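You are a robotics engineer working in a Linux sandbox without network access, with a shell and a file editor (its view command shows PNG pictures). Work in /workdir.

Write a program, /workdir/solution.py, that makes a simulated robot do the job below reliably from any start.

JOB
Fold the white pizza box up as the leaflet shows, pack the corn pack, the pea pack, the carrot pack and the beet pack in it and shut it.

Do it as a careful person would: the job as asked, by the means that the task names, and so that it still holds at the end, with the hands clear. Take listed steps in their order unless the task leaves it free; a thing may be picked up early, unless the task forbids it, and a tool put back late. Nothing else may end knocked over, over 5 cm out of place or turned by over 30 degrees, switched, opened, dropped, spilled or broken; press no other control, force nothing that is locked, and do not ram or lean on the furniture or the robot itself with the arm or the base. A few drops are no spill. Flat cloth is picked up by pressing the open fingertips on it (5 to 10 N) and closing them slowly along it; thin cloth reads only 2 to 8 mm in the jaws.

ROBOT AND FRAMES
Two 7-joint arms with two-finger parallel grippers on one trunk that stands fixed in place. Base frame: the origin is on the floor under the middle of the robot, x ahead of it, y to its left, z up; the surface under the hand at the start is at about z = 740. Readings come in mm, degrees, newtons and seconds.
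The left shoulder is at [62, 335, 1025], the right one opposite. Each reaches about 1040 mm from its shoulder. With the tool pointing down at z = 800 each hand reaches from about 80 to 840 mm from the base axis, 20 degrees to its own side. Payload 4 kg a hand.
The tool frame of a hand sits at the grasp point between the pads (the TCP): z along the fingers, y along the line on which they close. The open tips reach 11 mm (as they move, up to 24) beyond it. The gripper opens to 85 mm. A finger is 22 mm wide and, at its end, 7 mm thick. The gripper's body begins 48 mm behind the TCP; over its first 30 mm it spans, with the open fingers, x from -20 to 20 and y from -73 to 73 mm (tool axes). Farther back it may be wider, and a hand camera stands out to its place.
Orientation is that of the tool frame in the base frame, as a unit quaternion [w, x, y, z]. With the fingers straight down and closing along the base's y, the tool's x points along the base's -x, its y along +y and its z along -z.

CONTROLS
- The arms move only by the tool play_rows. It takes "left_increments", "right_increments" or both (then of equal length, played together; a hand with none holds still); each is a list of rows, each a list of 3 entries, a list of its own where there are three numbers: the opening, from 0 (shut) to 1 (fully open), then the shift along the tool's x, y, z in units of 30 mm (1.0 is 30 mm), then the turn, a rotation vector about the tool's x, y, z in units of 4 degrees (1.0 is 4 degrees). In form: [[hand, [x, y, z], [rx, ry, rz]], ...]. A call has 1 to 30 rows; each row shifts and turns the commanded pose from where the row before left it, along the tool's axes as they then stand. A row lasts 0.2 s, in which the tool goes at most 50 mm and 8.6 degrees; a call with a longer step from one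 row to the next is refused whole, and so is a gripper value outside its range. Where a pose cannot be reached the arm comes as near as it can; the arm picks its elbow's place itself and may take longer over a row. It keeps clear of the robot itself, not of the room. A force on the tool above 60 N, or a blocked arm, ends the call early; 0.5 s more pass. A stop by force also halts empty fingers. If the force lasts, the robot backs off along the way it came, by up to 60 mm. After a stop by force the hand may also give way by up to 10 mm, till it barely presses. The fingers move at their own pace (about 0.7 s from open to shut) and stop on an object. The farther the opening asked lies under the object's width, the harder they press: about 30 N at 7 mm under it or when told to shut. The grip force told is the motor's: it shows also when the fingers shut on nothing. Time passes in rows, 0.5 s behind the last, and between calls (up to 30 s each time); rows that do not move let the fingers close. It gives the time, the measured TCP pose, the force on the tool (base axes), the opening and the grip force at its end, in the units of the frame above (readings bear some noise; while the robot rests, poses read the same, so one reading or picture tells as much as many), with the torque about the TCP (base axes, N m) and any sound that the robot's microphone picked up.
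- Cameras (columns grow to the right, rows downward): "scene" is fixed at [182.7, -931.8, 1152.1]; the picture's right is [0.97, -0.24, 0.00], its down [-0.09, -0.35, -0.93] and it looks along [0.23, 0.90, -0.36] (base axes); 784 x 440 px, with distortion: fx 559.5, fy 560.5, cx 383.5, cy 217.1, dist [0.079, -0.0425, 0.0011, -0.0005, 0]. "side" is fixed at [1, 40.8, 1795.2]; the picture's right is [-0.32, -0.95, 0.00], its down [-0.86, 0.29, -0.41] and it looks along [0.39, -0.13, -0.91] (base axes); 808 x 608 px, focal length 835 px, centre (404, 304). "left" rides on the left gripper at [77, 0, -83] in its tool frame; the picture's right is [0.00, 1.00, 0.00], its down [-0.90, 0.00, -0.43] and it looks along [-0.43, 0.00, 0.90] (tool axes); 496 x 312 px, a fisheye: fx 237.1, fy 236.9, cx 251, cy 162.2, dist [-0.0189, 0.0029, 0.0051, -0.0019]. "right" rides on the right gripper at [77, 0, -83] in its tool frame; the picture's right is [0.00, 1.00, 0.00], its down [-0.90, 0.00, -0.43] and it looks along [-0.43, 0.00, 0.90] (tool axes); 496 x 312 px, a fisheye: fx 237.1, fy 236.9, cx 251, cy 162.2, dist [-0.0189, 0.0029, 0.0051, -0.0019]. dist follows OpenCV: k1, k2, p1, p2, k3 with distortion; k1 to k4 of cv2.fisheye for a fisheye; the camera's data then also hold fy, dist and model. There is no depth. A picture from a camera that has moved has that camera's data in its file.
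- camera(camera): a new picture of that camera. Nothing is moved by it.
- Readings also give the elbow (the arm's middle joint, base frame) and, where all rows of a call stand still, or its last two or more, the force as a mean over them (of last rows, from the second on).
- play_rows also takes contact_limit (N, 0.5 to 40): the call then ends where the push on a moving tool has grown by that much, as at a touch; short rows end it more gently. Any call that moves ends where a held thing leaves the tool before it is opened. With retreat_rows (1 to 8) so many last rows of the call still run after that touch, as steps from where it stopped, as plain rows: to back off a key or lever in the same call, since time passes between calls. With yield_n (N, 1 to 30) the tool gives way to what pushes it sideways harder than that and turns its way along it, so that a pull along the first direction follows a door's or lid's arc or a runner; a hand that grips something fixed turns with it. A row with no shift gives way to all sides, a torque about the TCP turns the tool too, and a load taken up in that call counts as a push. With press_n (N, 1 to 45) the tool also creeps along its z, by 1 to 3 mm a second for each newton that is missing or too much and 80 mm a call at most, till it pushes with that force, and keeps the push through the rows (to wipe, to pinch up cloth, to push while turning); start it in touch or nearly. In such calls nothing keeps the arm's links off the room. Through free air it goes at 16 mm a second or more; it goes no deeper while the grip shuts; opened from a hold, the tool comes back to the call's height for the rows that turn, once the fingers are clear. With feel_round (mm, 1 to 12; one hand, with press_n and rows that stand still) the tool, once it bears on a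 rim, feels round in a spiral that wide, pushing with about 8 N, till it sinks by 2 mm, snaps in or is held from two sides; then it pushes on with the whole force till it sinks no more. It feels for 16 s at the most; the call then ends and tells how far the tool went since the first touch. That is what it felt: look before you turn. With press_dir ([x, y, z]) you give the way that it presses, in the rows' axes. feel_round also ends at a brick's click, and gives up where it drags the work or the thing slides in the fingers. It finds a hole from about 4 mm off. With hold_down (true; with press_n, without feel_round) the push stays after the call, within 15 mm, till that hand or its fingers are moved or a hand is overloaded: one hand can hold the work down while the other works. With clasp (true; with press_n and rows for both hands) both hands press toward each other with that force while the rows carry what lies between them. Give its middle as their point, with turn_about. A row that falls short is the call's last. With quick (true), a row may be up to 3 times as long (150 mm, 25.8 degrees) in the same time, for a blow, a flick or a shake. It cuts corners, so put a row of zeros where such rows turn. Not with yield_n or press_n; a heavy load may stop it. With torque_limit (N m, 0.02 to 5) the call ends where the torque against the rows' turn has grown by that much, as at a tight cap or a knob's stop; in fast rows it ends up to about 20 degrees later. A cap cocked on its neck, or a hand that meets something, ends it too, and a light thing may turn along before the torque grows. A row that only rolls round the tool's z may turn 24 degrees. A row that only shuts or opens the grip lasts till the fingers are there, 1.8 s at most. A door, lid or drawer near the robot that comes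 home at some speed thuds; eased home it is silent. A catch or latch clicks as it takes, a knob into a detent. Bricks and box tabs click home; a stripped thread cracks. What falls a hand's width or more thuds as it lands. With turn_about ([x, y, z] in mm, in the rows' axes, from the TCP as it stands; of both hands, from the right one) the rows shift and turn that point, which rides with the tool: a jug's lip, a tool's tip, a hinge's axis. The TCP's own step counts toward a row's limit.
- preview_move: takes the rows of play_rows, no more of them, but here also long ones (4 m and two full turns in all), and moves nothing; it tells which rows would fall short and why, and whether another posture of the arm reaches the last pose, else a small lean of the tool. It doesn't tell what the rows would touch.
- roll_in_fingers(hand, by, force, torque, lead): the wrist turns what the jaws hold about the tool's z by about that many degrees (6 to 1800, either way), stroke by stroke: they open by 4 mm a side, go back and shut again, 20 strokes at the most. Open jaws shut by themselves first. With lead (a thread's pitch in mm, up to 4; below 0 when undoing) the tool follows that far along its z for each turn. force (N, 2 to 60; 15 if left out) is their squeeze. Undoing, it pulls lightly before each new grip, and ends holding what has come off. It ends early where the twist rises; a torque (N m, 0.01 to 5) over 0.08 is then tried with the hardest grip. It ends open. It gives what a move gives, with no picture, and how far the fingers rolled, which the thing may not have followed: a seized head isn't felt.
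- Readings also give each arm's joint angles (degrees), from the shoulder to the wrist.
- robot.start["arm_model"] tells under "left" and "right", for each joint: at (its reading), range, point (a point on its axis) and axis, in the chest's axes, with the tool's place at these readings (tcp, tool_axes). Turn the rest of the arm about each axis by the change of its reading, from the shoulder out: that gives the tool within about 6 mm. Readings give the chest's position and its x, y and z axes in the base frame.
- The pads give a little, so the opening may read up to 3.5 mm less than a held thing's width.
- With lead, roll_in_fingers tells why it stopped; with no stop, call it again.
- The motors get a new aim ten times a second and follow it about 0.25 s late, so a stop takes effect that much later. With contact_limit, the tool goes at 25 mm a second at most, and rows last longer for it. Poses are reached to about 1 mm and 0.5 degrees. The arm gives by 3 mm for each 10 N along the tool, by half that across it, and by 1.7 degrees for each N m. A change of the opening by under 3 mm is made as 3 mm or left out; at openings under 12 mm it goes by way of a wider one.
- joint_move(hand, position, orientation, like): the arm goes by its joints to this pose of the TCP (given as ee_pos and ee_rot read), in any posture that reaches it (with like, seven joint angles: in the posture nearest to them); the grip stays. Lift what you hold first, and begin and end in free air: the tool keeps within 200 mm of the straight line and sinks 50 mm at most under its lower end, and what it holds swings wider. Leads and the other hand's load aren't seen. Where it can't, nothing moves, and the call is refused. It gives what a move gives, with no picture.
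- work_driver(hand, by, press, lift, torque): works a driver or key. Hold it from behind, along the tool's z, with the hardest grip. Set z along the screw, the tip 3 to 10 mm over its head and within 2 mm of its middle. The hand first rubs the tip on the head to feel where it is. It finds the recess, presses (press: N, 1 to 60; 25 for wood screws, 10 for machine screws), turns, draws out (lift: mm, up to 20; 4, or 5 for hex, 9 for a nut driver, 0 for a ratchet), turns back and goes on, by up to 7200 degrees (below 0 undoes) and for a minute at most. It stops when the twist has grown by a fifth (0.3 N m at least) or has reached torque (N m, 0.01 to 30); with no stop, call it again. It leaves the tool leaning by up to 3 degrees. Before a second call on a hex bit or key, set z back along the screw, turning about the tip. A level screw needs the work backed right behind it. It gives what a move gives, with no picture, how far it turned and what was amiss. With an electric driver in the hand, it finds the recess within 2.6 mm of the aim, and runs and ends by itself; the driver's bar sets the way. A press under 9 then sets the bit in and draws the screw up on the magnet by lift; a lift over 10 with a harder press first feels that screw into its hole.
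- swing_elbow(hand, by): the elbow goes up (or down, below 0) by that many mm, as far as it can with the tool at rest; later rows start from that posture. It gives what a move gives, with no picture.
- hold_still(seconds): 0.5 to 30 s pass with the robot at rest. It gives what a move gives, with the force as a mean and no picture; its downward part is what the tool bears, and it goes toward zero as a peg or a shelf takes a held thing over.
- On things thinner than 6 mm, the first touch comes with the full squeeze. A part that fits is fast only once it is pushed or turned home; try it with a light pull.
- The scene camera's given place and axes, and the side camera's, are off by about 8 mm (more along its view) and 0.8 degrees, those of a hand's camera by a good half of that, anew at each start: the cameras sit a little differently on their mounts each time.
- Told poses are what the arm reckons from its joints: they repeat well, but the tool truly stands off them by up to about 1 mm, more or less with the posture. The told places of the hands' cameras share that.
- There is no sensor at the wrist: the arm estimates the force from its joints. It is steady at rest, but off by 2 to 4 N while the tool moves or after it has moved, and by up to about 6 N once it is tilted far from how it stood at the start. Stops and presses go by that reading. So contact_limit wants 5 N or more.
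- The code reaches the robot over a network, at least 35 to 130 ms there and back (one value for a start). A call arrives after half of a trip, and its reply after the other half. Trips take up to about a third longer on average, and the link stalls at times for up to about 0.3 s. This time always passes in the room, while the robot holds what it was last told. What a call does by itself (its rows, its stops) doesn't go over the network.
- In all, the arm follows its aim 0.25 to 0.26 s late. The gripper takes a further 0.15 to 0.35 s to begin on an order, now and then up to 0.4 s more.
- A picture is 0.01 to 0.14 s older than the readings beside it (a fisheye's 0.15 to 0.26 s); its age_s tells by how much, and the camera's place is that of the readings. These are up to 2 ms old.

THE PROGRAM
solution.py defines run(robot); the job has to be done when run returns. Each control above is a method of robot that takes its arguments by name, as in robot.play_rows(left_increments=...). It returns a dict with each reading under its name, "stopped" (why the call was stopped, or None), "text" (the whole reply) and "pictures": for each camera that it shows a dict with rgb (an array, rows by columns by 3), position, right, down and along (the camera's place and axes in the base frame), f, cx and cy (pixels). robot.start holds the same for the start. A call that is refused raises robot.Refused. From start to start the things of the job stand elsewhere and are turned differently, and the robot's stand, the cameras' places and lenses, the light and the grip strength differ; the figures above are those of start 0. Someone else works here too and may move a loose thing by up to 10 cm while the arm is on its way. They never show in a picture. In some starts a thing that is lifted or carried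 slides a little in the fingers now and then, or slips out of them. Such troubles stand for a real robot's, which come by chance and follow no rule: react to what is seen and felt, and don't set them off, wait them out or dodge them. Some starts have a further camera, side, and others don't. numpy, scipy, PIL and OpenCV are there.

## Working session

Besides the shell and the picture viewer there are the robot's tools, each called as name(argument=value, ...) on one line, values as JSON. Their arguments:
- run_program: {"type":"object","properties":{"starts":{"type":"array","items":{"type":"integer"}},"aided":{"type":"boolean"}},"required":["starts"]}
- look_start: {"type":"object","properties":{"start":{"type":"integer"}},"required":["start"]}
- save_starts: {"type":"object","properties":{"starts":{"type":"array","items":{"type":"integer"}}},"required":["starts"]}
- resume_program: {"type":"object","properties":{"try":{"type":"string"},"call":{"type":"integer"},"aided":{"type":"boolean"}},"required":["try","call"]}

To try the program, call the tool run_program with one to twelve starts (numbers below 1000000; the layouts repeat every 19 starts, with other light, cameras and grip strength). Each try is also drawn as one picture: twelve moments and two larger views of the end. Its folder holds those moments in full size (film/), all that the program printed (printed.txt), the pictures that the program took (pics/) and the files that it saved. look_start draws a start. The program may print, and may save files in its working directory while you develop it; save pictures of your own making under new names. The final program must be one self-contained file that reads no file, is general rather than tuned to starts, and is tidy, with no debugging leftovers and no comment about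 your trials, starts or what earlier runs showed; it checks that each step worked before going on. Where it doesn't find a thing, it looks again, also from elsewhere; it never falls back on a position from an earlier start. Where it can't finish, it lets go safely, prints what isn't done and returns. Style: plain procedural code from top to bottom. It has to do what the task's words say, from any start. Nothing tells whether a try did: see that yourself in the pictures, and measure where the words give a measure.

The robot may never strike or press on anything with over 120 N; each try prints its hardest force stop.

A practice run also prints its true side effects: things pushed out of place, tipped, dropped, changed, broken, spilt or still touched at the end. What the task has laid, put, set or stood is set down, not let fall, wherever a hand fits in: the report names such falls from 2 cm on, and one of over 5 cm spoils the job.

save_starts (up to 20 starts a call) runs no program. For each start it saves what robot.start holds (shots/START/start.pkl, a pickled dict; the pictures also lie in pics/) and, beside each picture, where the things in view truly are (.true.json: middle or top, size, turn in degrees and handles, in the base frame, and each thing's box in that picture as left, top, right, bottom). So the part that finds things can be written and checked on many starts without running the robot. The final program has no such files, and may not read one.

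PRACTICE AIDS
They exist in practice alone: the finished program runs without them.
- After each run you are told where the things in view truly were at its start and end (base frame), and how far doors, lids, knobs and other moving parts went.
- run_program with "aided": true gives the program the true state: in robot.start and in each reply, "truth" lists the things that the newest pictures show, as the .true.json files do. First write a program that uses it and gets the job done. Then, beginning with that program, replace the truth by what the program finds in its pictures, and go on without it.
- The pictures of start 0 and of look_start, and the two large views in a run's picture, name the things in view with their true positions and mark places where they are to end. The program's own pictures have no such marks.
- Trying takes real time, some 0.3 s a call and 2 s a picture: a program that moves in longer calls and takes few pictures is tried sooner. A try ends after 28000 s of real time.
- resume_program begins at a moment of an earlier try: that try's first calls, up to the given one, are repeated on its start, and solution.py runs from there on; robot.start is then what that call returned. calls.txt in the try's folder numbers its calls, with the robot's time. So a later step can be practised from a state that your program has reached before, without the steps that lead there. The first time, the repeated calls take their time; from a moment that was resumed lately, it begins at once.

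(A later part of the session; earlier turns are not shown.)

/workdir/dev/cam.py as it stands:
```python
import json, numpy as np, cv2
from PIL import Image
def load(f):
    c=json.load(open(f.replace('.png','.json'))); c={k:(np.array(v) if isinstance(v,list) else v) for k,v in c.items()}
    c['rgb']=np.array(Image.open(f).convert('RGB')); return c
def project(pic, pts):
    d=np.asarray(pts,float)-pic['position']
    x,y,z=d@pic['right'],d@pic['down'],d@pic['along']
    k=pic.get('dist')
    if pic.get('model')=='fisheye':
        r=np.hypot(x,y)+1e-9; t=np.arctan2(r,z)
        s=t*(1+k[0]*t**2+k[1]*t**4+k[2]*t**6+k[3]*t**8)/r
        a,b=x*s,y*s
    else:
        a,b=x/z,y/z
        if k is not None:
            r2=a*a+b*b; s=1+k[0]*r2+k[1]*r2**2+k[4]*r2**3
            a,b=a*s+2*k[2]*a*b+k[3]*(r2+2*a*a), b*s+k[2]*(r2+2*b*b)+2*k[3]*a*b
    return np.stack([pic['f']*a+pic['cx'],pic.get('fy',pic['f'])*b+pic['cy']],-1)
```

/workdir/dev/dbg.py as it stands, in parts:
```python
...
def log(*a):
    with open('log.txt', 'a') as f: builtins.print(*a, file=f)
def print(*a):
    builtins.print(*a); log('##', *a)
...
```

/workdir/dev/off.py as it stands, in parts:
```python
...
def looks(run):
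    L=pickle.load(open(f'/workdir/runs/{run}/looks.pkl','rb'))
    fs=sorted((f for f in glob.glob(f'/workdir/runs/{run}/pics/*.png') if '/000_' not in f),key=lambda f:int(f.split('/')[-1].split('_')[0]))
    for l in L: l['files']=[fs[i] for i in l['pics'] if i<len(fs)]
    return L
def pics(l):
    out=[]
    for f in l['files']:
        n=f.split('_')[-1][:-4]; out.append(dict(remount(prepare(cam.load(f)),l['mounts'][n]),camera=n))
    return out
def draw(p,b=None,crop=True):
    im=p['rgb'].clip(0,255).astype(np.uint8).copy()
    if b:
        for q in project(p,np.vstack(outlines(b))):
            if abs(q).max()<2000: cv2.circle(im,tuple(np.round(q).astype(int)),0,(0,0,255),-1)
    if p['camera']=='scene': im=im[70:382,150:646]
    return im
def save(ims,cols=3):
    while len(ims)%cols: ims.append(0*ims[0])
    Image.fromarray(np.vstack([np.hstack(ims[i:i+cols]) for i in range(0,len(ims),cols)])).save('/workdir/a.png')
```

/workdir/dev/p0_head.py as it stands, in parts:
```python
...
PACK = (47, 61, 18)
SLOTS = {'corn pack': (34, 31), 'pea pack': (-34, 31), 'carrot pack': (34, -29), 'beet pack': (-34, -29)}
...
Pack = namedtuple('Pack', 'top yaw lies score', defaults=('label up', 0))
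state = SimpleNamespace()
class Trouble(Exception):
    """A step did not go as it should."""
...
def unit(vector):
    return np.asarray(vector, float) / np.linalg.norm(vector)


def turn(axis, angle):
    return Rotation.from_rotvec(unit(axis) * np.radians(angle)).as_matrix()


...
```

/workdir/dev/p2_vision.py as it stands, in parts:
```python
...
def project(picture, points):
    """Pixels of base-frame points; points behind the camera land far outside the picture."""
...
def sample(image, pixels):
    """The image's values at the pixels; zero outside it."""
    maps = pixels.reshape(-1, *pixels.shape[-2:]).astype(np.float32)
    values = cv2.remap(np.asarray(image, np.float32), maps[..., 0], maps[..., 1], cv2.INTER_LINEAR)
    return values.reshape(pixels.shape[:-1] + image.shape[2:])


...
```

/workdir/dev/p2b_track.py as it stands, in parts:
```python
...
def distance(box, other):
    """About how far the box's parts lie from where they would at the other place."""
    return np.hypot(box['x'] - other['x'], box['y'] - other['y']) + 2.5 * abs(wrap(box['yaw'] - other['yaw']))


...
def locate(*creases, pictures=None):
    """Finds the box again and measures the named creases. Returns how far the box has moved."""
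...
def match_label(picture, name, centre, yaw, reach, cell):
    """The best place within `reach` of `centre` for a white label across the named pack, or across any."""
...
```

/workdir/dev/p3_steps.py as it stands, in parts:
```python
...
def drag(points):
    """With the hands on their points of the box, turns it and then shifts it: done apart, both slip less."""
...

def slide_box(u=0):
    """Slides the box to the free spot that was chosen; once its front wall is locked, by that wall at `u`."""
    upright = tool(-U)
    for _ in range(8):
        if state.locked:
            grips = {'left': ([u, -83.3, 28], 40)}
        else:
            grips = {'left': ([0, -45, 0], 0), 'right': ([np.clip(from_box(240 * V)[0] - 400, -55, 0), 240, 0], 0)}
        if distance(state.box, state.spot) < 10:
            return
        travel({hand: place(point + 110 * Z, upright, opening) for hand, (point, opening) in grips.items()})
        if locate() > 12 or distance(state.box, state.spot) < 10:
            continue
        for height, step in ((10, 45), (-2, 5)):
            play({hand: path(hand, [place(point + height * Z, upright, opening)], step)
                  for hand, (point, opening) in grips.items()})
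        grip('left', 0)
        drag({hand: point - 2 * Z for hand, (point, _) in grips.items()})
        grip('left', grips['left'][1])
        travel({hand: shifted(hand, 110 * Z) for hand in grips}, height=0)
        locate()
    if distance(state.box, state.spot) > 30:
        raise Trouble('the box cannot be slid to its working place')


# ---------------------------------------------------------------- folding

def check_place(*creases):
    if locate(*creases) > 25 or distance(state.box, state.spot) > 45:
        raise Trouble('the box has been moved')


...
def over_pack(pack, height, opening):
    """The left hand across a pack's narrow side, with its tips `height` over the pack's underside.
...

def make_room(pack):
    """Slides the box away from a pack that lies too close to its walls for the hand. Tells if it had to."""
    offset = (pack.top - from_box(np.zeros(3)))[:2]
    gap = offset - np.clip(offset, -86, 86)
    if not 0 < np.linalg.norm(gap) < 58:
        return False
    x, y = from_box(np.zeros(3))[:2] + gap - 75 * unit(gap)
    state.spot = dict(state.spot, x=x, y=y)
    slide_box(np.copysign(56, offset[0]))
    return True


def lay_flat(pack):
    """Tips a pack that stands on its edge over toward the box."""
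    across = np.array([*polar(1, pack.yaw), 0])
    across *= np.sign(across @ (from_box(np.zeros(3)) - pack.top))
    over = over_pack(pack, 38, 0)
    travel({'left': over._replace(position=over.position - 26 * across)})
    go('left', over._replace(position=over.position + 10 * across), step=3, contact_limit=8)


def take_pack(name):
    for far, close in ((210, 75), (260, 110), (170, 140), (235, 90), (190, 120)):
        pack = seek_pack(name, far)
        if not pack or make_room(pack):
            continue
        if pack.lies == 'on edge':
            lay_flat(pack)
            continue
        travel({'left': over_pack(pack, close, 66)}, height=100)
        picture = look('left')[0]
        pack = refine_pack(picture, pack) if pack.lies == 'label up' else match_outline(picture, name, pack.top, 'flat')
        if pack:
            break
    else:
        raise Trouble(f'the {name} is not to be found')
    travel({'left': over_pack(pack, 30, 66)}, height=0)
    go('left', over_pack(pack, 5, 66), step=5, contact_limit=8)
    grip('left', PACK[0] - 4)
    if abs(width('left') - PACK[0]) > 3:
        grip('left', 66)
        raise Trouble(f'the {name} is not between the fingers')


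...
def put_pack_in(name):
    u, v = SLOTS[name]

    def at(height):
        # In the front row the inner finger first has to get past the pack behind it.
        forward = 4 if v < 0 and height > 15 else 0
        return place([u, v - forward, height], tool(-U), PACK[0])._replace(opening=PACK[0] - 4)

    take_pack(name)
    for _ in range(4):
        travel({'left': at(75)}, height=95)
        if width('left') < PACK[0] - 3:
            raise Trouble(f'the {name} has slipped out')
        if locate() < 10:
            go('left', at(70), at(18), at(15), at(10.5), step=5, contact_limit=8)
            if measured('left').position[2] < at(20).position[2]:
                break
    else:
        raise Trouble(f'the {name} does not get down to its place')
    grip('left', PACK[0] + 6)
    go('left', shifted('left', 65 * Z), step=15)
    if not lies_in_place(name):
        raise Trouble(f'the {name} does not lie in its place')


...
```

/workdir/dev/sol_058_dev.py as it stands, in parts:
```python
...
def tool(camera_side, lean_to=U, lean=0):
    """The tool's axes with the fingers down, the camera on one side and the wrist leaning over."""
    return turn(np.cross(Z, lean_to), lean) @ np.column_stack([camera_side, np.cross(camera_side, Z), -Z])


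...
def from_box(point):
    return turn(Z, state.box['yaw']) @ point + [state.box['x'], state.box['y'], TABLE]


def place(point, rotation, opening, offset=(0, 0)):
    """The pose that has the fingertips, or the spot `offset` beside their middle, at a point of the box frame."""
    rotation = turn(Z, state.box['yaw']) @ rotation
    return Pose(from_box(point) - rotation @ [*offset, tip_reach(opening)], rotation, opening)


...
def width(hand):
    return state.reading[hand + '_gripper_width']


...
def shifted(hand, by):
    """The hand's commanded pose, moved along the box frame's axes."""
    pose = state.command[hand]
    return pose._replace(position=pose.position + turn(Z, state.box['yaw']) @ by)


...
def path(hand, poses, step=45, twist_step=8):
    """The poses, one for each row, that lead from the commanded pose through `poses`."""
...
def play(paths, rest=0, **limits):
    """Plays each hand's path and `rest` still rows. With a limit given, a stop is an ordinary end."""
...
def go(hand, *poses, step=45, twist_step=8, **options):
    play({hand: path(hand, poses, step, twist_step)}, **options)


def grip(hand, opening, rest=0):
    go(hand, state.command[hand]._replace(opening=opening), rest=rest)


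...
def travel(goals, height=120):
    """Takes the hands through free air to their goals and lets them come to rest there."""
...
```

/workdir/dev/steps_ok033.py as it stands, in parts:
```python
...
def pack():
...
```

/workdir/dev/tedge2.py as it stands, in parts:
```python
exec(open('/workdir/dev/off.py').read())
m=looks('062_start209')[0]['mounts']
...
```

```bash
cd /workdir && ./lg 209 | grep -B9 'does not get where' | cut -c1-200; ./lg 209 | grep -B12 'does not lie in' | cut -c1-200; ./lg 209 | grep -B14 'top=array(\[380' | grep PACK
```

```text
712 1120s overview:8 R tip 13,235,269 F 0,0,0 w85.3 q 8,-1,-2,114,2,55,-11  
713 1122s overview:9 L tip 13,-85,269 F 0,1,-1 w85.3 R tip 13,235,269 F 0,0,0 w85.3  
  LOOK 50 420.4,-43.9/180.1 moved 1.3  err 0.4,2.1/0.1 WT+7 IW-7  (1.7s) 
  SPOT 420.0 -44.0 mounts [-2.7 -0.2 -0.2 -0.3 -0.1 -0.1] [ 2.4  1.7  0.3 -0.2  0.  -0.2] [ 1.3  4.3  3.7  0.4 -0.5 -0.3]
717 1126s seek_pack:4 L tip 9,-244,200 F 1,0,-1 w85.3  
  PACK 51 carrot pack 384.8,-11.4/91 s0.81 err 0.8,0.6/-1 
719 1130s take_pack:8 L tip 36,-32,82 F 1,0,-1 w66.0  
  PACK 52 carrot pack 384.8,-10.7/94 s0.82 err 0.8,1.3/2 
721 1133s take_pack:15 L tip 35,-32,45 F 1,1,14 w66.8 WT=88 IW=92 BW=38 
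## Setback: the left hand does not get where it should
658 1041s take_pack:15 L tip -12,-199,37 F 1,0,1 w66.0  
659 1043s take_pack:16 L tip -12,-197,22 F 2,-1,2 w66.3 carr=440,150,771/87/0 beet=438,136,753/-91/0 STOP stopped in row 6 (left hand): the force on the tool changed by as much as was asked; the c
660 1044s take_pack:17 L tip -15,-195,22 F 2,3,10 w47.6 carr=444,151,771/92/0 beet=439,144,753/-91/0 
661 1047s put_pack_in:10 L tip 35,-33,73 F 2,1,-0 w47.6 carr=395,-11,822/89/1 beet=438,146,753/-91/0 
  LOOK 40 420.3,-45.3/180.1 moved 1.4  err 0.3,0.7/0.1 WT+7 IW-7  (1.8s) 
665 1052s put_pack_in:14 L tip 34,-30,11 F 1,1,-1 w47.6 carr=395,-16,760/89/1 
666 1054s put_pack_in:19 L tip 35,-29,12 F 0,0,-0 w53.3 corn=389,-80,752/-89/0 carr=395,-17,752/91/0 
667 1055s put_pack_in:20 L tip 33,-29,78 F 1,0,0 w53.3  
668 1057s lies_in_place:4 L tip 54,-29,110 F 1,0,-0 w85.3  
  PACK 41 carrot pack 396.0,-16.1/271 s0.86 err 1.0,0.9/0 
670 1059s lies_in_place:4 L tip 113,-29,110 F 1,0,-0 w85.3  
  PACK 42 carrot pack 395.3,-16.1/271 s0.80 err 0.3,0.9/0 
## Setback: the carrot pack does not lie in its place
  PACK 19 carrot pack None None 
  PACK 20 carrot pack None None 
  PACK 21 carrot pack None None 
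  PACK 22 carrot pack None None 
  PACK 23 carrot pack None None 
```

```bash
cd /workdir && python3 - <<'E'
p='/workdir/dev/p3_steps.py'
s=open(p).read()
s=s.replace("""    travel({'left': over_pack(pack, 30, 66)}, height=0)
    go('left', over_pack(pack, 5, 66), step=5, contact_limit=8)
    grip('left', PACK[0] - 4)
    if abs(width('left') - PACK[0]) > 3:
        grip('left', 66)
""","""    for opening in (66, 54):
        travel({'left': over_pack(pack, 50, opening)}, height=0)
        go('left', over_pack(pack, 5, opening), step=5, contact_limit=8)
        if not state.reading['stopped']:
            break
    grip('left', PACK[0] - 4)
    if abs(width('left') - PACK[0]) > 3:
        grip('left', opening)
""")
open(p,'w').write(s)
E
./rs 058_start209 476 "DROPS=[('carrot pack',34,-33,0),('carrot pack',20,-92,10),('carrot pack',20,5,10),('carrot pack',20,-60,10),('carrot pack',-30,-142,0)]
$(cat dev/drop.txt)"
```

```text
1301 solution.py
```

resume_program(try="058_start209", call=476, aided=true)

```text
start 209: the program ran to its end; ended at 1073 s after 196 calls; force stops 0; side effects: carrot pack was let fall 4 cm into its place; picture: runs/064_start209/film.png
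truly, at the start (base frame, mm): white pizza box middle [387.0, -125.0, 741.0], turned -173.0 degrees; corn pack middle [336.0, 221.0, 753.0], turned -88.0 degrees; white pizza box inside top [387.0, -127.0, 743.0], turned -173.0 degrees; pea pack middle [334.0, 143.0, 753.0], turned -93.0 degrees; carrot pack middle [432.0, 219.0, 753.0], turned -95.0 degrees; beet pack middle [430.0, 141.0, 753.0], turned -89.0 degrees; box folding leaflet middle [701.0, -128.0, 873.0], turned -91.0 degrees; white pizza box left side middle [493.0, -112.0, 741.0], turned to -0.0 degrees (shut 90.0, open 0.0); white pizza box left back ear middle [507.0, -222.0, 741.0], turned to 0.0 degrees (shut 90.0, open 0.0); white pizza box left front ear middle [478.0, 0.0, 741.0], turned to -0.0 degrees (shut 90.0, open 0.0); white pizza box back wall middle [401.0, -236.0, 741.0], turned to -0.0 degrees (shut 90.0, open 0.0); white pizza box left lid wing middle [511.0, -333.0, 741.0], turned to 0.0 degrees (shut 90.0, open 0.0); white pizza box front wall middle [373.0, -14.0, 741.0], turned to -0.0 degrees (shut 90.0, open 0.0); white pizza box wall top middle [369.0, 14.0, 741.0], turned to -0.0 degrees (shut 90.0, open 0.0); white pizza box lid middle [415.0, -342.0, 741.0], turned to 0.0 degrees (shut 90.0, open 0.0); white pizza box right side middle [281.0, -139.0, 741.0], turned to -0.0 degrees (shut 90.0, open 0.0)
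truly, at the end (base frame, mm): white pizza box middle [420.0, -45.0, 741.0], turned -180.0 degrees; corn pack middle [389.0, -76.0, 752.0], turned -90.0 degrees; white pizza box inside top [420.0, -46.0, 743.0], turned -180.0 degrees; pea pack middle [456.0, -76.0, 752.0], turned -90.0 degrees; carrot pack middle [378.0, 104.0, 759.0], turned 87.0 degrees; beet pack middle [431.0, 149.0, 753.0], turned -97.0 degrees; white pizza box front wall middle [420.0, 42.0, 767.0], turned to 89.4 degrees (shut 90.0, open 0.0); white pizza box wall top middle [420.0, 39.0, 792.0], turned to 86.3 degrees (shut 90.0, open 0.0); white pizza box inner wall middle [420.0, 35.0, 767.0], turned to 92.8 degrees (shut 90.0, open 0.0); pack tray middle [383.0, 181.0, 745.0], turned -91.0 degrees; white pizza box left front ear middle [472.0, 39.0, 767.0], turned to 89.6 degrees (shut 90.0, open 0.0); white pizza box lid flap middle [420.0, -297.0, 894.0], turned to 55.8 degrees (shut 90.0, open 0.0); white pizza box right side middle [338.0, -45.0, 767.0], turned to 89.8 degrees (shut 90.0, open 0.0); white pizza box left side middle [502.0, -45.0, 767.0], turned to 89.7 degrees (shut 90.0, open 0.0); white pizza box right lid wing middle [345.0, -225.0, 840.0], turned to 96.2 degrees (shut 90.0, open 0.0); white pizza box lid middle [420.0, -235.0, 823.0], turned to -0.6 degrees (shut 90.0, open 0.0)
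truly, parts that move: white pizza box left side turns from 90 (shut) to 0 (open) degrees: -0 at the start, -0 to 89.8 on the way, 89.7 at the end; white pizza box left back ear turns from 90 (shut) to 0 (open) degrees: 0 at the start, 0 to 88.5 on the way, 88.4 at the end; white pizza box left front ear turns from 90 (shut) to 0 (open) degrees: -0 at the start, -0 to 89.6 on the way, 89.6 at the end; white pizza box back wall turns from 90 (shut) to 0 (open) degrees: -0 at the start, -0 to 40.3 on the way, 38.7 at the end; white pizza box left lid wing turns from 90 (shut) to 0 (open) degrees: 0 at the start, 0 to 96.3 on the way, 96.3 at the end; white pizza box front wall turns from 90 (shut) to 0 (open) degrees: -0 at the start, -0 to 89.6 on the way, 89.4 at the end; white pizza box wall top turns from 90 (shut) to 0 (open) degrees: -0 at the start, -0 to 89.6 on the way, 86.3 at the end; white pizza box lid turns from 90 (shut) to 0 (open) degrees: 0 at the start, -0.6 to 0 on the way, -0.6 at the end
DROP 34 -33 0 -> [ 31.9 -32.3  12. ] -89.0 0
ok [31. 34. 12.] [-36.  32.  12.] [ 31. -29.  12.] [  -6. -182.   13.]
DROP 20 -92 10 -> [  45.9 -142.6   20. ] 85.0 166
Setback: the carrot pack is not between the fingers
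Setback: the carrot pack is not between the fingers
Setback: the carrot pack is not between the fingers
Setback: the carrot pack is not between the fingers
FAILED it went wrong again and again
```

```bash
cd /workdir && ./lg 209 | grep 'FALLEN\|##\|lay_flat\|STOP\|take_pack:\(19\|2\)' | cut -c1-150 | head -70
```

```text
483 787s take_pack:20 L tip -6,-262,8 F 1,0,0 w46.8  
## DROP 34 -33 0 -> [ 31.9 -32.3  12. ] -89.0 0
501 815s take_pack:17 L tip 35,-31,20 F 0,0,0 w66.0 corn=392,-74,752/-90/0 pea =459,-73,752/-90/0 carr=391,-9,752/-89/0 STOP stopped in row 9 (left ha
504 820s take_pack:20 L tip 35,-32,9 F -0,0,1 w47.3 carr=391,-10,752/-89/0 
## ok [31. 34. 12.] [-36.  32.  12.] [ 31. -29.  12.] [  -6. -182.   13.]
520 845s take_pack:20 L tip 32,-27,15 F 3,1,12 w47.3 corn=392,-70,760/-90/23 carr=393,-14,752/-89/0 
## DROP 20 -92 10 -> [  45.9 -142.6   20. ] 85.0 166
  FALLEN Pack(top=array([380. , 104. , 760.8]), yaw=np.int64(90), lies='flat', score=np.float64(0.8828282828282824)) 
549 891s take_pack:20 L tip 48,-144,9 F 1,-0,1 w51.5 carr=378,104,759/85/167 beet=430,148,753/-96/0 
550 892s take_pack:22 L tip 48,-144,12 F 1,-0,0 w66.8 carr=378,104,759/85/165 
## Setback: the carrot pack is not between the fingers
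  FALLEN Pack(top=array([380. , 104. , 760.8]), yaw=np.int64(90), lies='flat', score=np.float64(0.8720538720538717)) 
  FALLEN Pack(top=array([380. , 104. , 760.8]), yaw=np.int64(90), lies='flat', score=np.float64(0.8525252525252521)) 
602 970s take_pack:20 L tip 47,-161,9 F 1,-1,3 w51.2 carr=378,103,759/87/165 
603 972s take_pack:22 L tip 47,-161,11 F 1,-1,0 w66.3  
## Setback: the carrot pack is not between the fingers
  FALLEN Pack(top=array([376. , 104. , 760.8]), yaw=np.int64(90), lies='flat', score=np.float64(0.8720538720538716)) 
643 1028s take_pack:20 L tip 44,-148,8 F 1,0,0 w50.7 carr=378,104,759/87/165 beet=431,149,753/-97/0 
644 1029s take_pack:22 L tip 44,-148,12 F 1,0,0 w66.0  
## Setback: the carrot pack is not between the fingers
  FALLEN Pack(top=array([380. , 104. , 760.8]), yaw=np.int64(90), lies='flat', score=np.float64(0.8680134680134676)) 
671 1072s take_pack:20 L tip 44,-148,9 F 1,-0,0 w50.7  
672 1073s take_pack:22 L tip 44,-148,12 F 1,-0,0 w66.0  
## Setback: the carrot pack is not between the fingers
## FAILED it went wrong again and again
```

```bash
cd /workdir && python3 - <<'E'
p='/workdir/dev/p3_steps.py'
s=open(p).read()
a=s.index('def make_room'); b=s.index('def lay_flat')
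s=s[:a]+'''def gap_to(pack):
    """The way from the box's walls to the middle of the pack; zero for a pack inside them."""
    offset = pack.top[:2] - [state.box['x'], state.box['y']]
    return offset - np.clip(offset, -86, 86)


def make_room(pack):
    """Slides the box away from a pack that lies too close to its walls for the hand. Tells if it had to."""
    gap = gap_to(pack)
    if not 0 < np.linalg.norm(gap) < 58:
        return False
    x, y = gap - 75 * unit(gap) + [state.box['x'], state.box['y']]
    state.spot = dict(state.spot, x=x, y=y)
    slide_box(np.copysign(56, pack.top[0] - state.box['x']))
    return True


'''+s[b:]
s=s.replace("for opening in (66, 54):","for opening in (66, 54) if gap_to(pack).any() else (54,):")
s=s.replace("if abs(width('left') - PACK[0]) > 3:","if not -3 < width('left') - PACK[0] < 6:")
s=s.replace("grip('left', PACK[0] + 6)","grip('left', width('left') + 6)")
open(p,'w').write(s)
E
./rs 058_start209 476 "DROPS=[('carrot pack',34,-33,0),('carrot pack',20,-92,10),('carrot pack',20,5,10),('carrot pack',20,-60,10),('carrot pack',-30,-142,0)]
$(cat dev/drop.txt)"
```

```text
1306 solution.py
```

resume_program(try="058_start209", call=476, aided=true)

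```text
start 209: the program ran to its end; ended at 1202 s after 277 calls; force stops 1, the hardest at 60 N; side effects: sampler roll is still touched; carrots pack was dropped, not set down; carrot pack was let fall 7 cm into its place; picture: runs/065_start209/film.png
truly, at the start (base frame, mm): white pizza box middle [387.0, -125.0, 741.0], turned -173.0 degrees; corn pack middle [336.0, 221.0, 753.0], turned -88.0 degrees; white pizza box inside top [387.0, -127.0, 743.0], turned -173.0 degrees; pea pack middle [334.0, 143.0, 753.0], turned -93.0 degrees; carrot pack middle [432.0, 219.0, 753.0], turned -95.0 degrees; beet pack middle [430.0, 141.0, 753.0], turned -89.0 degrees; box folding leaflet middle [701.0, -128.0, 873.0], turned -91.0 degrees; white pizza box left side middle [493.0, -112.0, 741.0], turned to -0.0 degrees (shut 90.0, open 0.0); white pizza box left back ear middle [507.0, -222.0, 741.0], turned to 0.0 degrees (shut 90.0, open 0.0); white pizza box left front ear middle [478.0, 0.0, 741.0], turned to -0.0 degrees (shut 90.0, open 0.0); white pizza box back wall middle [401.0, -236.0, 741.0], turned to -0.0 degrees (shut 90.0, open 0.0); white pizza box left lid wing middle [511.0, -333.0, 741.0], turned to 0.0 degrees (shut 90.0, open 0.0); white pizza box front wall middle [373.0, -14.0, 741.0], turned to -0.0 degrees (shut 90.0, open 0.0); white pizza box wall top middle [369.0, 14.0, 741.0], turned to -0.0 degrees (shut 90.0, open 0.0); white pizza box lid middle [415.0, -342.0, 741.0], turned to 0.0 degrees (shut 90.0, open 0.0); white pizza box right side middle [281.0, -139.0, 741.0], turned to -0.0 degrees (shut 90.0, open 0.0)
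truly, at the end (base frame, mm): white pizza box middle [424.0, -53.0, 741.0], turned -180.0 degrees; corn pack middle [393.0, -83.0, 752.0], turned -90.0 degrees; white pizza box inside top [424.0, -55.0, 743.0], turned -180.0 degrees; pea pack middle [460.0, -84.0, 752.0], turned -89.0 degrees; carrot pack middle [407.0, -11.0, 766.0], turned -142.0 degrees; beet pack middle [430.0, 142.0, 753.0], turned -90.0 degrees; white pizza box wall top middle [424.0, 30.0, 791.0], turned to 94.4 degrees (shut 90.0, open 0.0); white pizza box inner wall middle [424.0, 27.0, 766.0], turned to 86.0 degrees (shut 90.0, open 0.0); white pizza box front wall middle [424.0, 34.0, 767.0], turned to 90.3 degrees (shut 90.0, open 0.0); white pizza box left front ear middle [476.0, 31.0, 767.0], turned to 89.8 degrees (shut 90.0, open 0.0); white pizza box right side middle [343.0, -53.0, 767.0], turned to 89.8 degrees (shut 90.0, open 0.0); white pizza box lid flap middle [425.0, -305.0, 894.0], turned to 55.8 degrees (shut 90.0, open 0.0); white pizza box left side middle [506.0, -53.0, 767.0], turned to 89.8 degrees (shut 90.0, open 0.0); white pizza box right back ear middle [371.0, -137.0, 767.0], turned to 88.6 degrees (shut 90.0, open 0.0); white pizza box left back ear middle [478.0, -137.0, 767.0], turned to 88.3 degrees (shut 90.0, open 0.0); pack tray middle [383.0, 181.0, 745.0], turned -91.0 degrees
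truly, parts that move: white pizza box left side turns from 90 (shut) to 0 (open) degrees: -0 at the start, -0 to 89.8 on the way, 89.8 at the end; white pizza box left back ear turns from 90 (shut) to 0 (open) degrees: 0 at the start, 0 to 88.5 on the way, 88.3 at the end; white pizza box left front ear turns from 90 (shut) to 0 (open) degrees: -0 at the start, -0 to 90.1 on the way, 89.8 at the end; white pizza box back wall turns from 90 (shut) to 0 (open) degrees: -0 at the start, -0 to 40.3 on the way, 38.9 at the end; white pizza box left lid wing turns from 90 (shut) to 0 (open) degrees: 0 at the start, 0 to 96.3 on the way, 96.3 at the end; white pizza box front wall turns from 90 (shut) to 0 (open) degrees: -0 at the start, -0 to 90.6 on the way, 90.3 at the end; white pizza box wall top turns from 90 (shut) to 0 (open) degrees: -0 at the start, -0 to 94.4 on the way, 94.4 at the end; white pizza box lid turns from 90 (shut) to 0 (open) degrees: 0 at the start, -0.6 to 0 on the way, -0.6 at the end
DROP 34 -33 0 -> [ 31.9 -32.3  12. ] -97.0 0
ok [31. 30. 12.] [-36.  32.  12.] [ 31. -29.  12.] [  -6. -183.   13.]
DROP 20 -92 10 -> [  50.  -124.6   17. ] 104.0 165
ok [31. 31. 12.] [-36.  31.  12.] [ 31. -28.  12.] [  -7. -220.   13.]
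DROP 20 5 10 -> [ 24.6 -27.6  12. ] 88.0 180
ok [32. 31. 12.] [-35.  32.  12.] [ 34. -28.  12.] [ -10. -187.   13.]
DROP 20 -60 10 -> [ 17.7 -41.3  26. ] -91.0 90
Setback: the left hand does not get where it should
Setback: the arm was stopped: stopped in row 3 (left hand): the force on the tool passed its limit at 60 N (the readings are from after the stop); the commanded pose is now the measured one
Setback: the left hand does not get where it should
Setback: the left hand does not get where it should
FAILED it went wrong again and again
```

```bash
cd /workdir && ./lg 209 | grep 'FALLEN\|##\|lay_flat\|STOP\|take_pack:\(19\|2\)' | cut -c1-130 | head -70
```

```text
483 787s take_pack:20 L tip -7,-263,7 F 1,0,0 w47.3  
## DROP 34 -33 0 -> [ 31.9 -32.3  12. ] -97.0 0
501 815s take_pack:17 L tip 34,-30,15 F 0,1,1 w54.1  STOP stopped in row 10 (left hand): the force on the tool changed by as much 
502 817s take_pack:20 L tip 34,-30,15 F 2,-0,4 w46.8 corn=392,-72,752/-90/0 carr=391,-12,752/-96/0 
507 824s put_pack_in:14 L tip 33,-29,14 F 1,0,-1 w46.8 carr=392,-13,752/-90/0 STOP stopped in row 15 (left hand): the force on the
## ok [31. 30. 12.] [-36.  32.  12.] [ 31. -29.  12.] [  -6. -183.   13.]
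517 840s take_pack:17 L tip 33,-28,15 F 0,-0,0 w54.1 corn=391,-73,752/-90/0 STOP stopped in row 10 (left hand): the force on the t
518 842s take_pack:20 L tip 33,-29,15 F 0,1,3 w46.8 corn=391,-72,752/-90/0 carr=392,-14,752/-89/0 
## DROP 20 -92 10 -> [  50.  -124.6   17. ] 104.0 165
  FALLEN Pack(top=array([372. ,  84. , 760.8]), yaw=np.int64(105), lies='flat', score=np.float64(0.8856209150326797)) 
  FALLEN Pack(top=array([372. ,  84. , 760.8]), yaw=np.int64(90), lies='flat', score=np.float64(0.8693602693602691)) 
572 922s take_pack:20 L tip 52,-161,8 F 1,1,1 w50.4  
## ok [31. 31. 12.] [-36.  31.  12.] [ 31. -28.  12.] [  -7. -220.   13.]
  FALLEN Pack(top=array([388. , -16. , 760.8]), yaw=np.int64(90), lies='flat', score=np.float64(0.8956228956228954)) 
611 980s take_pack:20 L tip 31,-25,14 F 1,-1,12 w47.3 corn=388,-76,754/-90/5 carr=389,-20,752/90/180 
## DROP 20 5 10 -> [ 24.6 -27.6  12. ] 88.0 180
  FALLEN Pack(top=array([392. , -20. , 760.8]), yaw=np.int64(90), lies='flat', score=np.float64(0.836363636363636)) 
639 1025s take_pack:17 L tip 24,-27,15 F 1,-1,1 w54.1  STOP stopped in row 10 (left hand): the force on the tool changed by as muc
640 1026s take_pack:20 L tip 24,-27,15 F 1,2,4 w47.3 corn=388,-74,752/-90/0 carr=395,-17,752/89/180 
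645 1034s put_pack_in:14 L tip 34,-29,15 F 1,-0,-0 w47.3 carr=385,-17,752/89/180 STOP stopped in row 14 (left hand): the force on 
## ok [32. 31. 12.] [-35.  32.  12.] [ 34. -28.  12.] [ -10. -187.   13.]
  FALLEN Pack(top=array([384. , -20. , 760.8]), yaw=np.int64(90), lies='flat', score=np.float64(0.869360269360269)) 
665 1068s take_pack:17 L tip 31,-28,15 F 1,1,-0 w54.3 corn=388,-77,752/-90/0 carr=386,-18,752/89/180 STOP stopped in row 9 (left h
666 1069s take_pack:20 L tip 32,-29,15 F -0,1,2 w47.3 corn=388,-76,752/-90/0 carr=385,-17,752/90/180 
## DROP 20 -60 10 -> [ 17.7 -41.3  26. ] -91.0 90
  FALLEN Pack(top=array([396. ,  -4. , 760.8]), yaw=np.int64(110), lies='on edge', score=np.float64(0.6320582877959924)) 
691 1109s lay_flat:5 L tip 31,-67,52 F 6,-9,29 w0.0 FRW=91 WT=94 IW=86 box=424,-53/180/t0 corn=393,-84,752/-90/0 pea =460,-84,752/
## Setback: the left hand does not get where it should
693 1111s let_go:10 L tip 33,-65,63 F 1,0,-1 w0.0 FRW=89 WT=92 IW=87 carr=407,-11,766/-91/90 STOP stopped in row 4 (left hand): th
707 1129s slide_box:14 L tip 1,-84,44 F 1,-1,1 w40.0 carr=407,-11,766/-75/90 STOP stopped in row 3 (left hand): the force on the t
## Setback: the arm was stopped: stopped in row 3 (left hand): the force on the tool passed its limit at 60 N (the readings are fr
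  FALLEN Pack(top=array([404. ,  -8. , 760.8]), yaw=np.int64(110), lies='on edge', score=np.float64(0.5755919854280509)) 
730 1166s lay_flat:5 L tip 29,-68,46 F 3,-2,17 w0.0 FRW=90 WT=94 IW=86 carr=407,-11,766/-163/90 
## Setback: the left hand does not get where it should
  FALLEN Pack(top=array([404. ,  -8. , 760.8]), yaw=np.int64(110), lies='on edge', score=np.float64(0.5919854280510016)) 
753 1202s lay_flat:5 L tip 28,-67,46 F 2,-2,17 w0.0 WT=94 carr=407,-11,766/-142/90 
## Setback: the left hand does not get where it should
## FAILED it went wrong again and again
```

```bash
cd /workdir && python3 - <<'E'
p='/workdir/dev/p3_steps.py'
s=open(p).read()
a=s.index('def lay_flat'); b=s.index('def take_pack')
s=s[:a]+'''def lay_flat(name, pack):
    """Takes a pack that stands on its edge by its faces, stands it between the rows and tips it into its own."""
    u, v = SLOTS[name]

    def at(ahead, height, opening):
        return place([u, np.sign(v) * ahead - 3, height], tool(-U), opening)

    travel({'left': over_pack(pack, 70, 34)})
    go('left', over_pack(pack, 32, 34), step=5, contact_limit=8)
    grip('left', PACK[2] - 4)
    if abs(width('left') - PACK[2]) > 3:
        raise Trouble(f'the {name} is not between the fingers')
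    travel({'left': at(0, 95, PACK[2] - 4)})
    go('left', at(0, 32, PACK[2] - 4), step=5, contact_limit=8)
    grip('left', 34)
    travel({'left': at(-28, 75, 0)}, height=100)
    go('left', at(-28, 42, 0), at(10, 42, 0), step=4, contact_limit=8)


'''+s[b:]
s=s.replace("lay_flat(pack)","lay_flat(name, pack)")
s=s.replace("""        for height, step in ((10, 45), (-2, 5)):
            play({hand: path(hand, [place(point + height * Z, upright, opening)], step)
                  for hand, (point, opening) in grips.items()})
        grip('left', 0)
""","""        play({hand: path(hand, [place(point - 2 * Z, upright, opening)], step=5)
              for hand, (point, opening) in grips.items()}, contact_limit=18)
        if state.reading['stopped']:
            u = np.copysign(56, -u)
            continue
        grip('left', 0)
""")
open(p,'w').write(s)
E
grep -h 'slide_box:1[345]' runs/058*/log.txt | grep -o 'F [-0-9]*,[-0-9]*,[-0-9]*' | awk -F, '{print $3}' | sort -n | uniq -c | tr '\n' ';'
grep -n 'DROP 20 -60' -B2 runs/065_start209/log.txt | cut -c1-100
```

```text
      1 -2;     13 -1;     19 -0;     18 0;     31 1;     12 2;      1 3;      1 4;      1 5;      3 6;      8 7;     12 8;      6 9;     17 10;      5 11;     10 12;      2 13;176-667 1071s run:12 L tip 21,-60,75 F 1,0,-1 w47.3 carr=396,14,812/100/180 
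177-668 1073s run:13 L tip 21,-60,78 F 1,0,-1 w60.1 carr=402,-4,766/-91/90 
178:## DROP 20 -60 10 -> [ 17.7 -41.3  26. ] -91.0 90
```

```bash
cd /workdir && python3 - <<'E'
p='/workdir/dev/p3_steps.py'
s=open(p).read()
a=s.index('def slide_box'); b=s.index("# ---------------------------------------------------------------- folding")
s=s[:a]+'''def slide_box(u=0):
    """Slides the box to the free spot that was chosen; once its front wall is locked, by that wall at `u`."""
    def over(height):
        return {hand: place(point + height * Z, tool(-U), opening) for hand, point in points.items()}

    opening = 40 if state.locked else 0
    for _ in range(8):
        if state.locked:
            points = {'left': [u, -83.3, 28]}
        else:
            points = {'left': [0, -45, 0], 'right': [np.clip(from_box(240 * V)[0] - 400, -55, 0), 240, 0]}
        if distance(state.box, state.spot) < 10:
            return
        travel(over(110))
        if locate() > 12 or distance(state.box, state.spot) < 10:
            continue
        play({hand: path(hand, [pose], step=5) for hand, pose in over(10).items()}, contact_limit=9)
        if state.reading['stopped']:
            u = np.copysign(56, -u)
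            continue
        play({hand: path(hand, [pose], step=5) for hand, pose in over(-2).items()})
        grip('left', 0)
        drag({hand: point - 2 * Z for hand, point in points.items()})
        grip('left', opening)
        travel({hand: shifted(hand, 110 * Z) for hand in points}, height=0)
        locate()
    if distance(state.box, state.spot) > 30:
        raise Trouble('the box cannot be slid to its working place')


'''+s[b:]
open(p,'w').write(s)
E
./rs 065_start209 668 "do_step(partial(put_pack_in, 'carrot pack'), dict(x=420, y=-45, yaw=180), True)
print('ok', *[to_box(np.array(D.T[n]['centre'])).round() for n in SLOTS])
DROPS=[('beet pack',-20,-60,10),('beet pack',0,-135,10)]
$(cat dev/drop.txt)
do_step(shut_lid, spot, False)"
```

```text
1324 solution.py
```

resume_program(try="065_start209", call=668, aided=true)

```text
start 209: the program ran to its end; ended at 1594 s after 310 calls; force stops 0; side effects: beets pack was dropped, not set down; carrots pack was dropped, not set down; carrot pack was let fall 7 cm into its place; beet pack was let fall 5 cm into its place; picture: runs/066_start209/film.png
truly, at the start (base frame, mm): white pizza box middle [387.0, -125.0, 741.0], turned -173.0 degrees; corn pack middle [336.0, 221.0, 753.0], turned -88.0 degrees; white pizza box inside top [387.0, -127.0, 743.0], turned -173.0 degrees; pea pack middle [334.0, 143.0, 753.0], turned -93.0 degrees; carrot pack middle [432.0, 219.0, 753.0], turned -95.0 degrees; beet pack middle [430.0, 141.0, 753.0], turned -89.0 degrees; box folding leaflet middle [701.0, -128.0, 873.0], turned -91.0 degrees; white pizza box left side middle [493.0, -112.0, 741.0], turned to -0.0 degrees (shut 90.0, open 0.0); white pizza box left back ear middle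 [507.0, -222.0, 741.0], turned to 0.0 degrees (shut 90.0, open 0.0); white pizza box left front ear middle [478.0, 0.0, 741.0], turned to -0.0 degrees (shut 90.0, open 0.0); white pizza box back wall middle [401.0, -236.0, 741.0], turned to -0.0 degrees (shut 90.0, open 0.0); white pizza box left lid wing middle [511.0, -333.0, 741.0], turned to 0.0 degrees (shut 90.0, open 0.0); white pizza box front wall middle [373.0, -14.0, 741.0], turned to -0.0 degrees (shut 90.0, open 0.0); white pizza box wall top middle [369.0, 14.0, 741.0], turned to -0.0 degrees (shut 90.0, open 0.0); white pizza box lid middle [415.0, -342.0, 741.0], turned to 0.0 degrees (shut 90.0, open 0.0); white pizza box right side middle [281.0, -139.0, 741.0], turned to -0.0 degrees (shut 90.0, open 0.0)
truly, at the end (base frame, mm): white pizza box middle [420.0, -44.0, 741.0], turned -180.0 degrees; corn pack middle [389.0, -76.0, 752.0], turned -89.0 degrees; white pizza box inside top [420.0, -45.0, 743.0], turned -180.0 degrees; pea pack middle [456.0, -74.0, 752.0], turned -89.0 degrees; carrot pack middle [384.0, -14.0, 752.0], turned 92.0 degrees; beet pack middle [461.0, -22.0, 752.0], turned 89.0 degrees; white pizza box wall top middle [420.0, 40.0, 792.0], turned to 86.2 degrees (shut 90.0, open 0.0); white pizza box lid flap middle [420.0, 31.0, 790.0], turned to 91.1 degrees (shut 90.0, open 0.0); white pizza box lid middle [420.0, -52.0, 801.0], turned to 86.2 degrees (shut 90.0, open 0.0); white pizza box inner wall middle [420.0, 36.0, 767.0], turned to 92.9 degrees (shut 90.0, open 0.0); white pizza box front wall middle [420.0, 43.0, 767.0], turned to 89.4 degrees (shut 90.0, open 0.0); white pizza box right lid wing middle [345.0, -47.0, 782.0], turned to 95.7 degrees (shut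 90.0, open 0.0); white pizza box left lid wing middle [495.0, -46.0, 782.0], turned to 96.2 degrees (shut 90.0, open 0.0); white pizza box right side middle [339.0, -44.0, 767.0], turned to 89.7 degrees (shut 90.0, open 0.0); white pizza box left side middle [502.0, -43.0, 767.0], turned to 89.7 degrees (shut 90.0, open 0.0); white pizza box back wall middle [421.0, -132.0, 767.0], turned to 87.0 degrees (shut 90.0, open 0.0)
truly, parts that move: white pizza box left side turns from 90 (shut) to 0 (open) degrees: -0 at the start, -0 to 89.8 on the way, 89.7 at the end; white pizza box left back ear turns from 90 (shut) to 0 (open) degrees: 0 at the start, 0 to 92.4 on the way, 89.4 at the end; white pizza box left front ear turns from 90 (shut) to 0 (open) degrees: -0 at the start, -0 to 90 on the way, 89.6 at the end; white pizza box back wall turns from 90 (shut) to 0 (open) degrees: -0 at the start, -0 to 90.6 on the way, 87 at the end; white pizza box left lid wing turns from 90 (shut) to 0 (open) degrees: 0 at the start, 0 to 96.4 on the way, 96.2 at the end; white pizza box front wall turns from 90 (shut) to 0 (open) degrees: -0 at the start, -0 to 90.5 on the way, 89.4 at the end; white pizza box wall top turns from 90 (shut) to 0 (open) degrees: -0 at the start, -0 to 89.6 on the way, 86.2 at the end; white pizza box lid turns from 90 (shut) to 0 (open) degrees: 0 at the start, -0.8 to 86.2 on the way, 86.2 at the end
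ok [31. 34. 12.] [-36.  32.  12.] [ 34. -29.  12.] [ -10. -187.   13.]
DROP -20 -60 10 -> [-41.5 -19.   12. ] 89.0 180
Setback: the beet pack is not to be found
Setback: the beet pack is not to be found
Setback: the beet pack is not to be found
Setback: the beet pack is not to be found
FAILED it went wrong again and again
```

```bash
cd /workdir && ./lg 209 | grep 'FALLEN\|##\|lay_flat\|STOP\|take_pack:\(19\|2\)' | cut -c1-130 | head -70
```

```text
  FALLEN Pack(top=array([400. ,  -4. , 760.8]), yaw=np.int64(95), lies='on edge', score=np.float64(0.7592592592592591)) 
701 1130s lay_flat:7 L tip 19,-39,71 F 0,1,-1 w34.1  
702 1132s lay_flat:8 L tip 19,-40,33 F 1,-0,-0 w34.1  
703 1134s lay_flat:9 L tip 20,-40,32 F -0,0,-0 w17.9 carr=402,-4,767/-86/90 
704 1135s lay_flat:12 L tip 34,-4,95 F 0,0,-1 w17.9 carr=388,-41,829/-91/89 
705 1139s lay_flat:13 L tip 34,-3,33 F 0,-0,2 w17.9 carr=388,-42,767/-116/90 
706 1140s lay_flat:14 L tip 34,-3,32 F 1,1,-0 w34.1 carr=388,-42,766/-92/90 
707 1142s lay_flat:15 L tip 34,25,75 F -0,-0,0 w0.0  
708 1146s lay_flat:16 L tip 34,-13,42 F 1,1,-0 w0.0 carr=389,-8,752/90/180 
  FALLEN Pack(top=array([388. ,  -8. , 760.8]), yaw=np.int64(90), lies='flat', score=np.float64(0.8989898989898987)) 
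724 1175s take_pack:17 L tip 31,-36,14 F -0,0,1 w54.3 box=419,-45/180/t0 STOP stopped in row 10 (left hand): the force on the tool
725 1176s take_pack:20 L tip 31,-36,13 F -0,0,-0 w47.3 carr=389,-9,752/90/180 
## ok [31. 34. 12.] [-36.  32.  12.] [ 34. -29.  12.] [ -10. -187.   13.]
741 1201s take_pack:20 L tip -9,-187,8 F 0,0,-0 w47.3 beet=431,142,753/-89/0 
## DROP -20 -60 10 -> [-41.5 -19.   12. ] 89.0 180
## Setback: the beet pack is not to be found
## Setback: the beet pack is not to be found
## Setback: the beet pack is not to be found
  FALLEN Pack(top=array([460. , -24. , 760.8]), yaw=np.int64(90), lies='flat', score=np.float64(0.7434343434343432)) 
## Setback: the beet pack is not to be found
## FAILED it went wrong again and again
968 1578s shut_lid:27 L tip -1,-61,73 F 2,-1,4 w0.0 BW=87 LID=86 STOP stopped in row 8 (left hand): the force on the tool changed 
```

```bash
cd /workdir && grep -h 'shut_lid:27' runs/058*/log.txt runs/049*/log.txt runs/062*/log.txt | cut -c1-70 | awk '{printf "%s %s %s; ",$6,$8,$10}'; cat > dev/tbeet.py <<'E'
exec(open('/workdir/dev/off.py').read())
ims=[]
def rep(p,top,yaw,tag):
    g=np.dstack(np.meshgrid(np.arange(-19,20,2.),np.r_[-28:-19:2.,20:29:2.],0))@turn(Z,yaw).T+top
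    rgb=p['rgb']; w=np.median(rgb[p['card']],axis=0)
    c=sample(cv2.blur(rgb,(5,5))+1,project(p,g)).reshape(-1,3); sh=np.log(c/w)
    hue=np.degrees(np.arctan2(sh @ [0, 0.866, -0.866], sh @ [1, -0.5, -0.5]))
    print(tag,'hue',np.percentile(hue,[10,50,90]).round(),'sat',np.percentile(np.ptp(sh,axis=1),[10,50]),w.round(),np.median(c,0).round())
    im=draw(p); q=project(p,np.array([top],float))[0].astype(int); ims.append(cv2.resize(cv2.getRectSubPix(im,(120,120),tuple(map(float,q))),None,fx=2,fy=2))
for run in ('058_start200','058_start202','058_start209','049_start125','058_start206'):
    for l in looks(run):
        if l['kind']!='pack' or l['name']!='beet pack': continue
        p=pics(l)[-1]; n=l['near']
        n=Pack(n[0].top,n[0].yaw) if hasattr(n[0],'top') else Pack(np.array(n[0],float),n[1])
        k=match_label(p,None,n.top,n.yaw,10,0.7)
        if k.score>0.6: rep(p,k.top,k.yaw,run[-3:])
for l in [l for l in looks('066_start209') if l['kind']=='pack'][-5:]: rep(pics(l)[-1],[461,-22,761],90,'down')
save(ims,7)
E
python3 dev/tbeet.py
```

```text
0,-61,50 2,1,0 ; -1,-62,50 -0,1,-1 ; -0,-61,49 0,0,2 ; -0,-62,50 1,2,2 ; 1,-62,50 0,0,2 ; 0,-62,50 -0,0,-1 ; -1,-62,49 0,0,0 ; -1,-62,49 -0,0,3 ; 0,-61,49 3,1,2 ; -0,-62,50 0,1,0 ; -0,-61,49 -0,0,2 FBE=89; -0,-62,50 -1,1,3 FBE=89; -1,-61,50 -1,2,1 FBE=89; -0,-61,50 2,0,1 FBE=89; -0,-62,50 -0,-1,-1 FBE=89; 0,-62,50 -2,-3,1 FBE=89; -1,-62,50 1,1,1 BW=88; 200 hue [-94. -19. -13.] sat [0.13 0.21] [103.  89.  78.] [56. 37. 35.]
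200 hue [-3.  4. 12.] sat [0.06 0.35] [130. 124. 121.] [73. 49. 46.]
200 hue [-2.  7. 36.] sat [0.17 0.23] [113.  96.  91.] [69. 47. 44.]
202 hue [-64. -18. -15.] sat [0.11 0.31] [138. 114.  96.] [97. 57. 53.]
202 hue [ 1.  6. 12.] sat [0.24 0.37] [153. 139. 130.] [83. 53. 47.]
202 hue [ 0. 10. 28.] sat [0.21 0.26] [127. 104.  95.] [71. 47. 40.]
209 hue [-96. -18. -15.] sat [0.13 0.31] [140. 127. 111.] [111.  71.  70.]
209 hue [-130.   -5.    2.] sat [0.1  0.28] [135. 124. 117.] [96. 64. 62.]
209 hue [-1.  6. 24.] sat [0.22 0.27] [136. 126. 119.] [84. 60. 56.]
125 hue [-120.  -28.  -25.] sat [0.16 0.29] [123. 111.  95.] [98. 63. 63.]
125 hue [-154.   -4.   11.] sat [0.08 0.2 ] [117. 105. 100.] [73. 51. 49.]
125 hue [-47. -31. -22.] sat [0.04 0.12] [160. 139. 118.] [80. 59. 55.]
206 hue [-77. -22. -19.] sat [0.13 0.24] [124. 112.  96.] [67. 45. 43.]
206 hue [-6.  0.  8.] sat [0.23 0.39] [139. 136. 131.] [70. 47. 45.]
206 hue [ 0.  9. 25.] sat [0.2  0.25] [119. 111. 104.] [65. 49. 44.]
down hue [ 3. 13. 28.] sat [0.19 0.25] [158. 147. 140.] [91. 69. 63.]
down hue [-15.  -9.   1.] sat [0.13 0.23] [145. 133. 119.] [115.  79.  75.]
down hue [-29. -24. -16.] sat [0.08 0.19] [154. 135. 117.] [117.  82.  77.]
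down hue [-5.  1. 15.] sat [0.2  0.28] [136. 125. 117.] [109.  73.  69.]
down hue [ 2. 13. 32.] sat [0.16 0.22] [156. 141. 134.] [90. 67. 61.]
```

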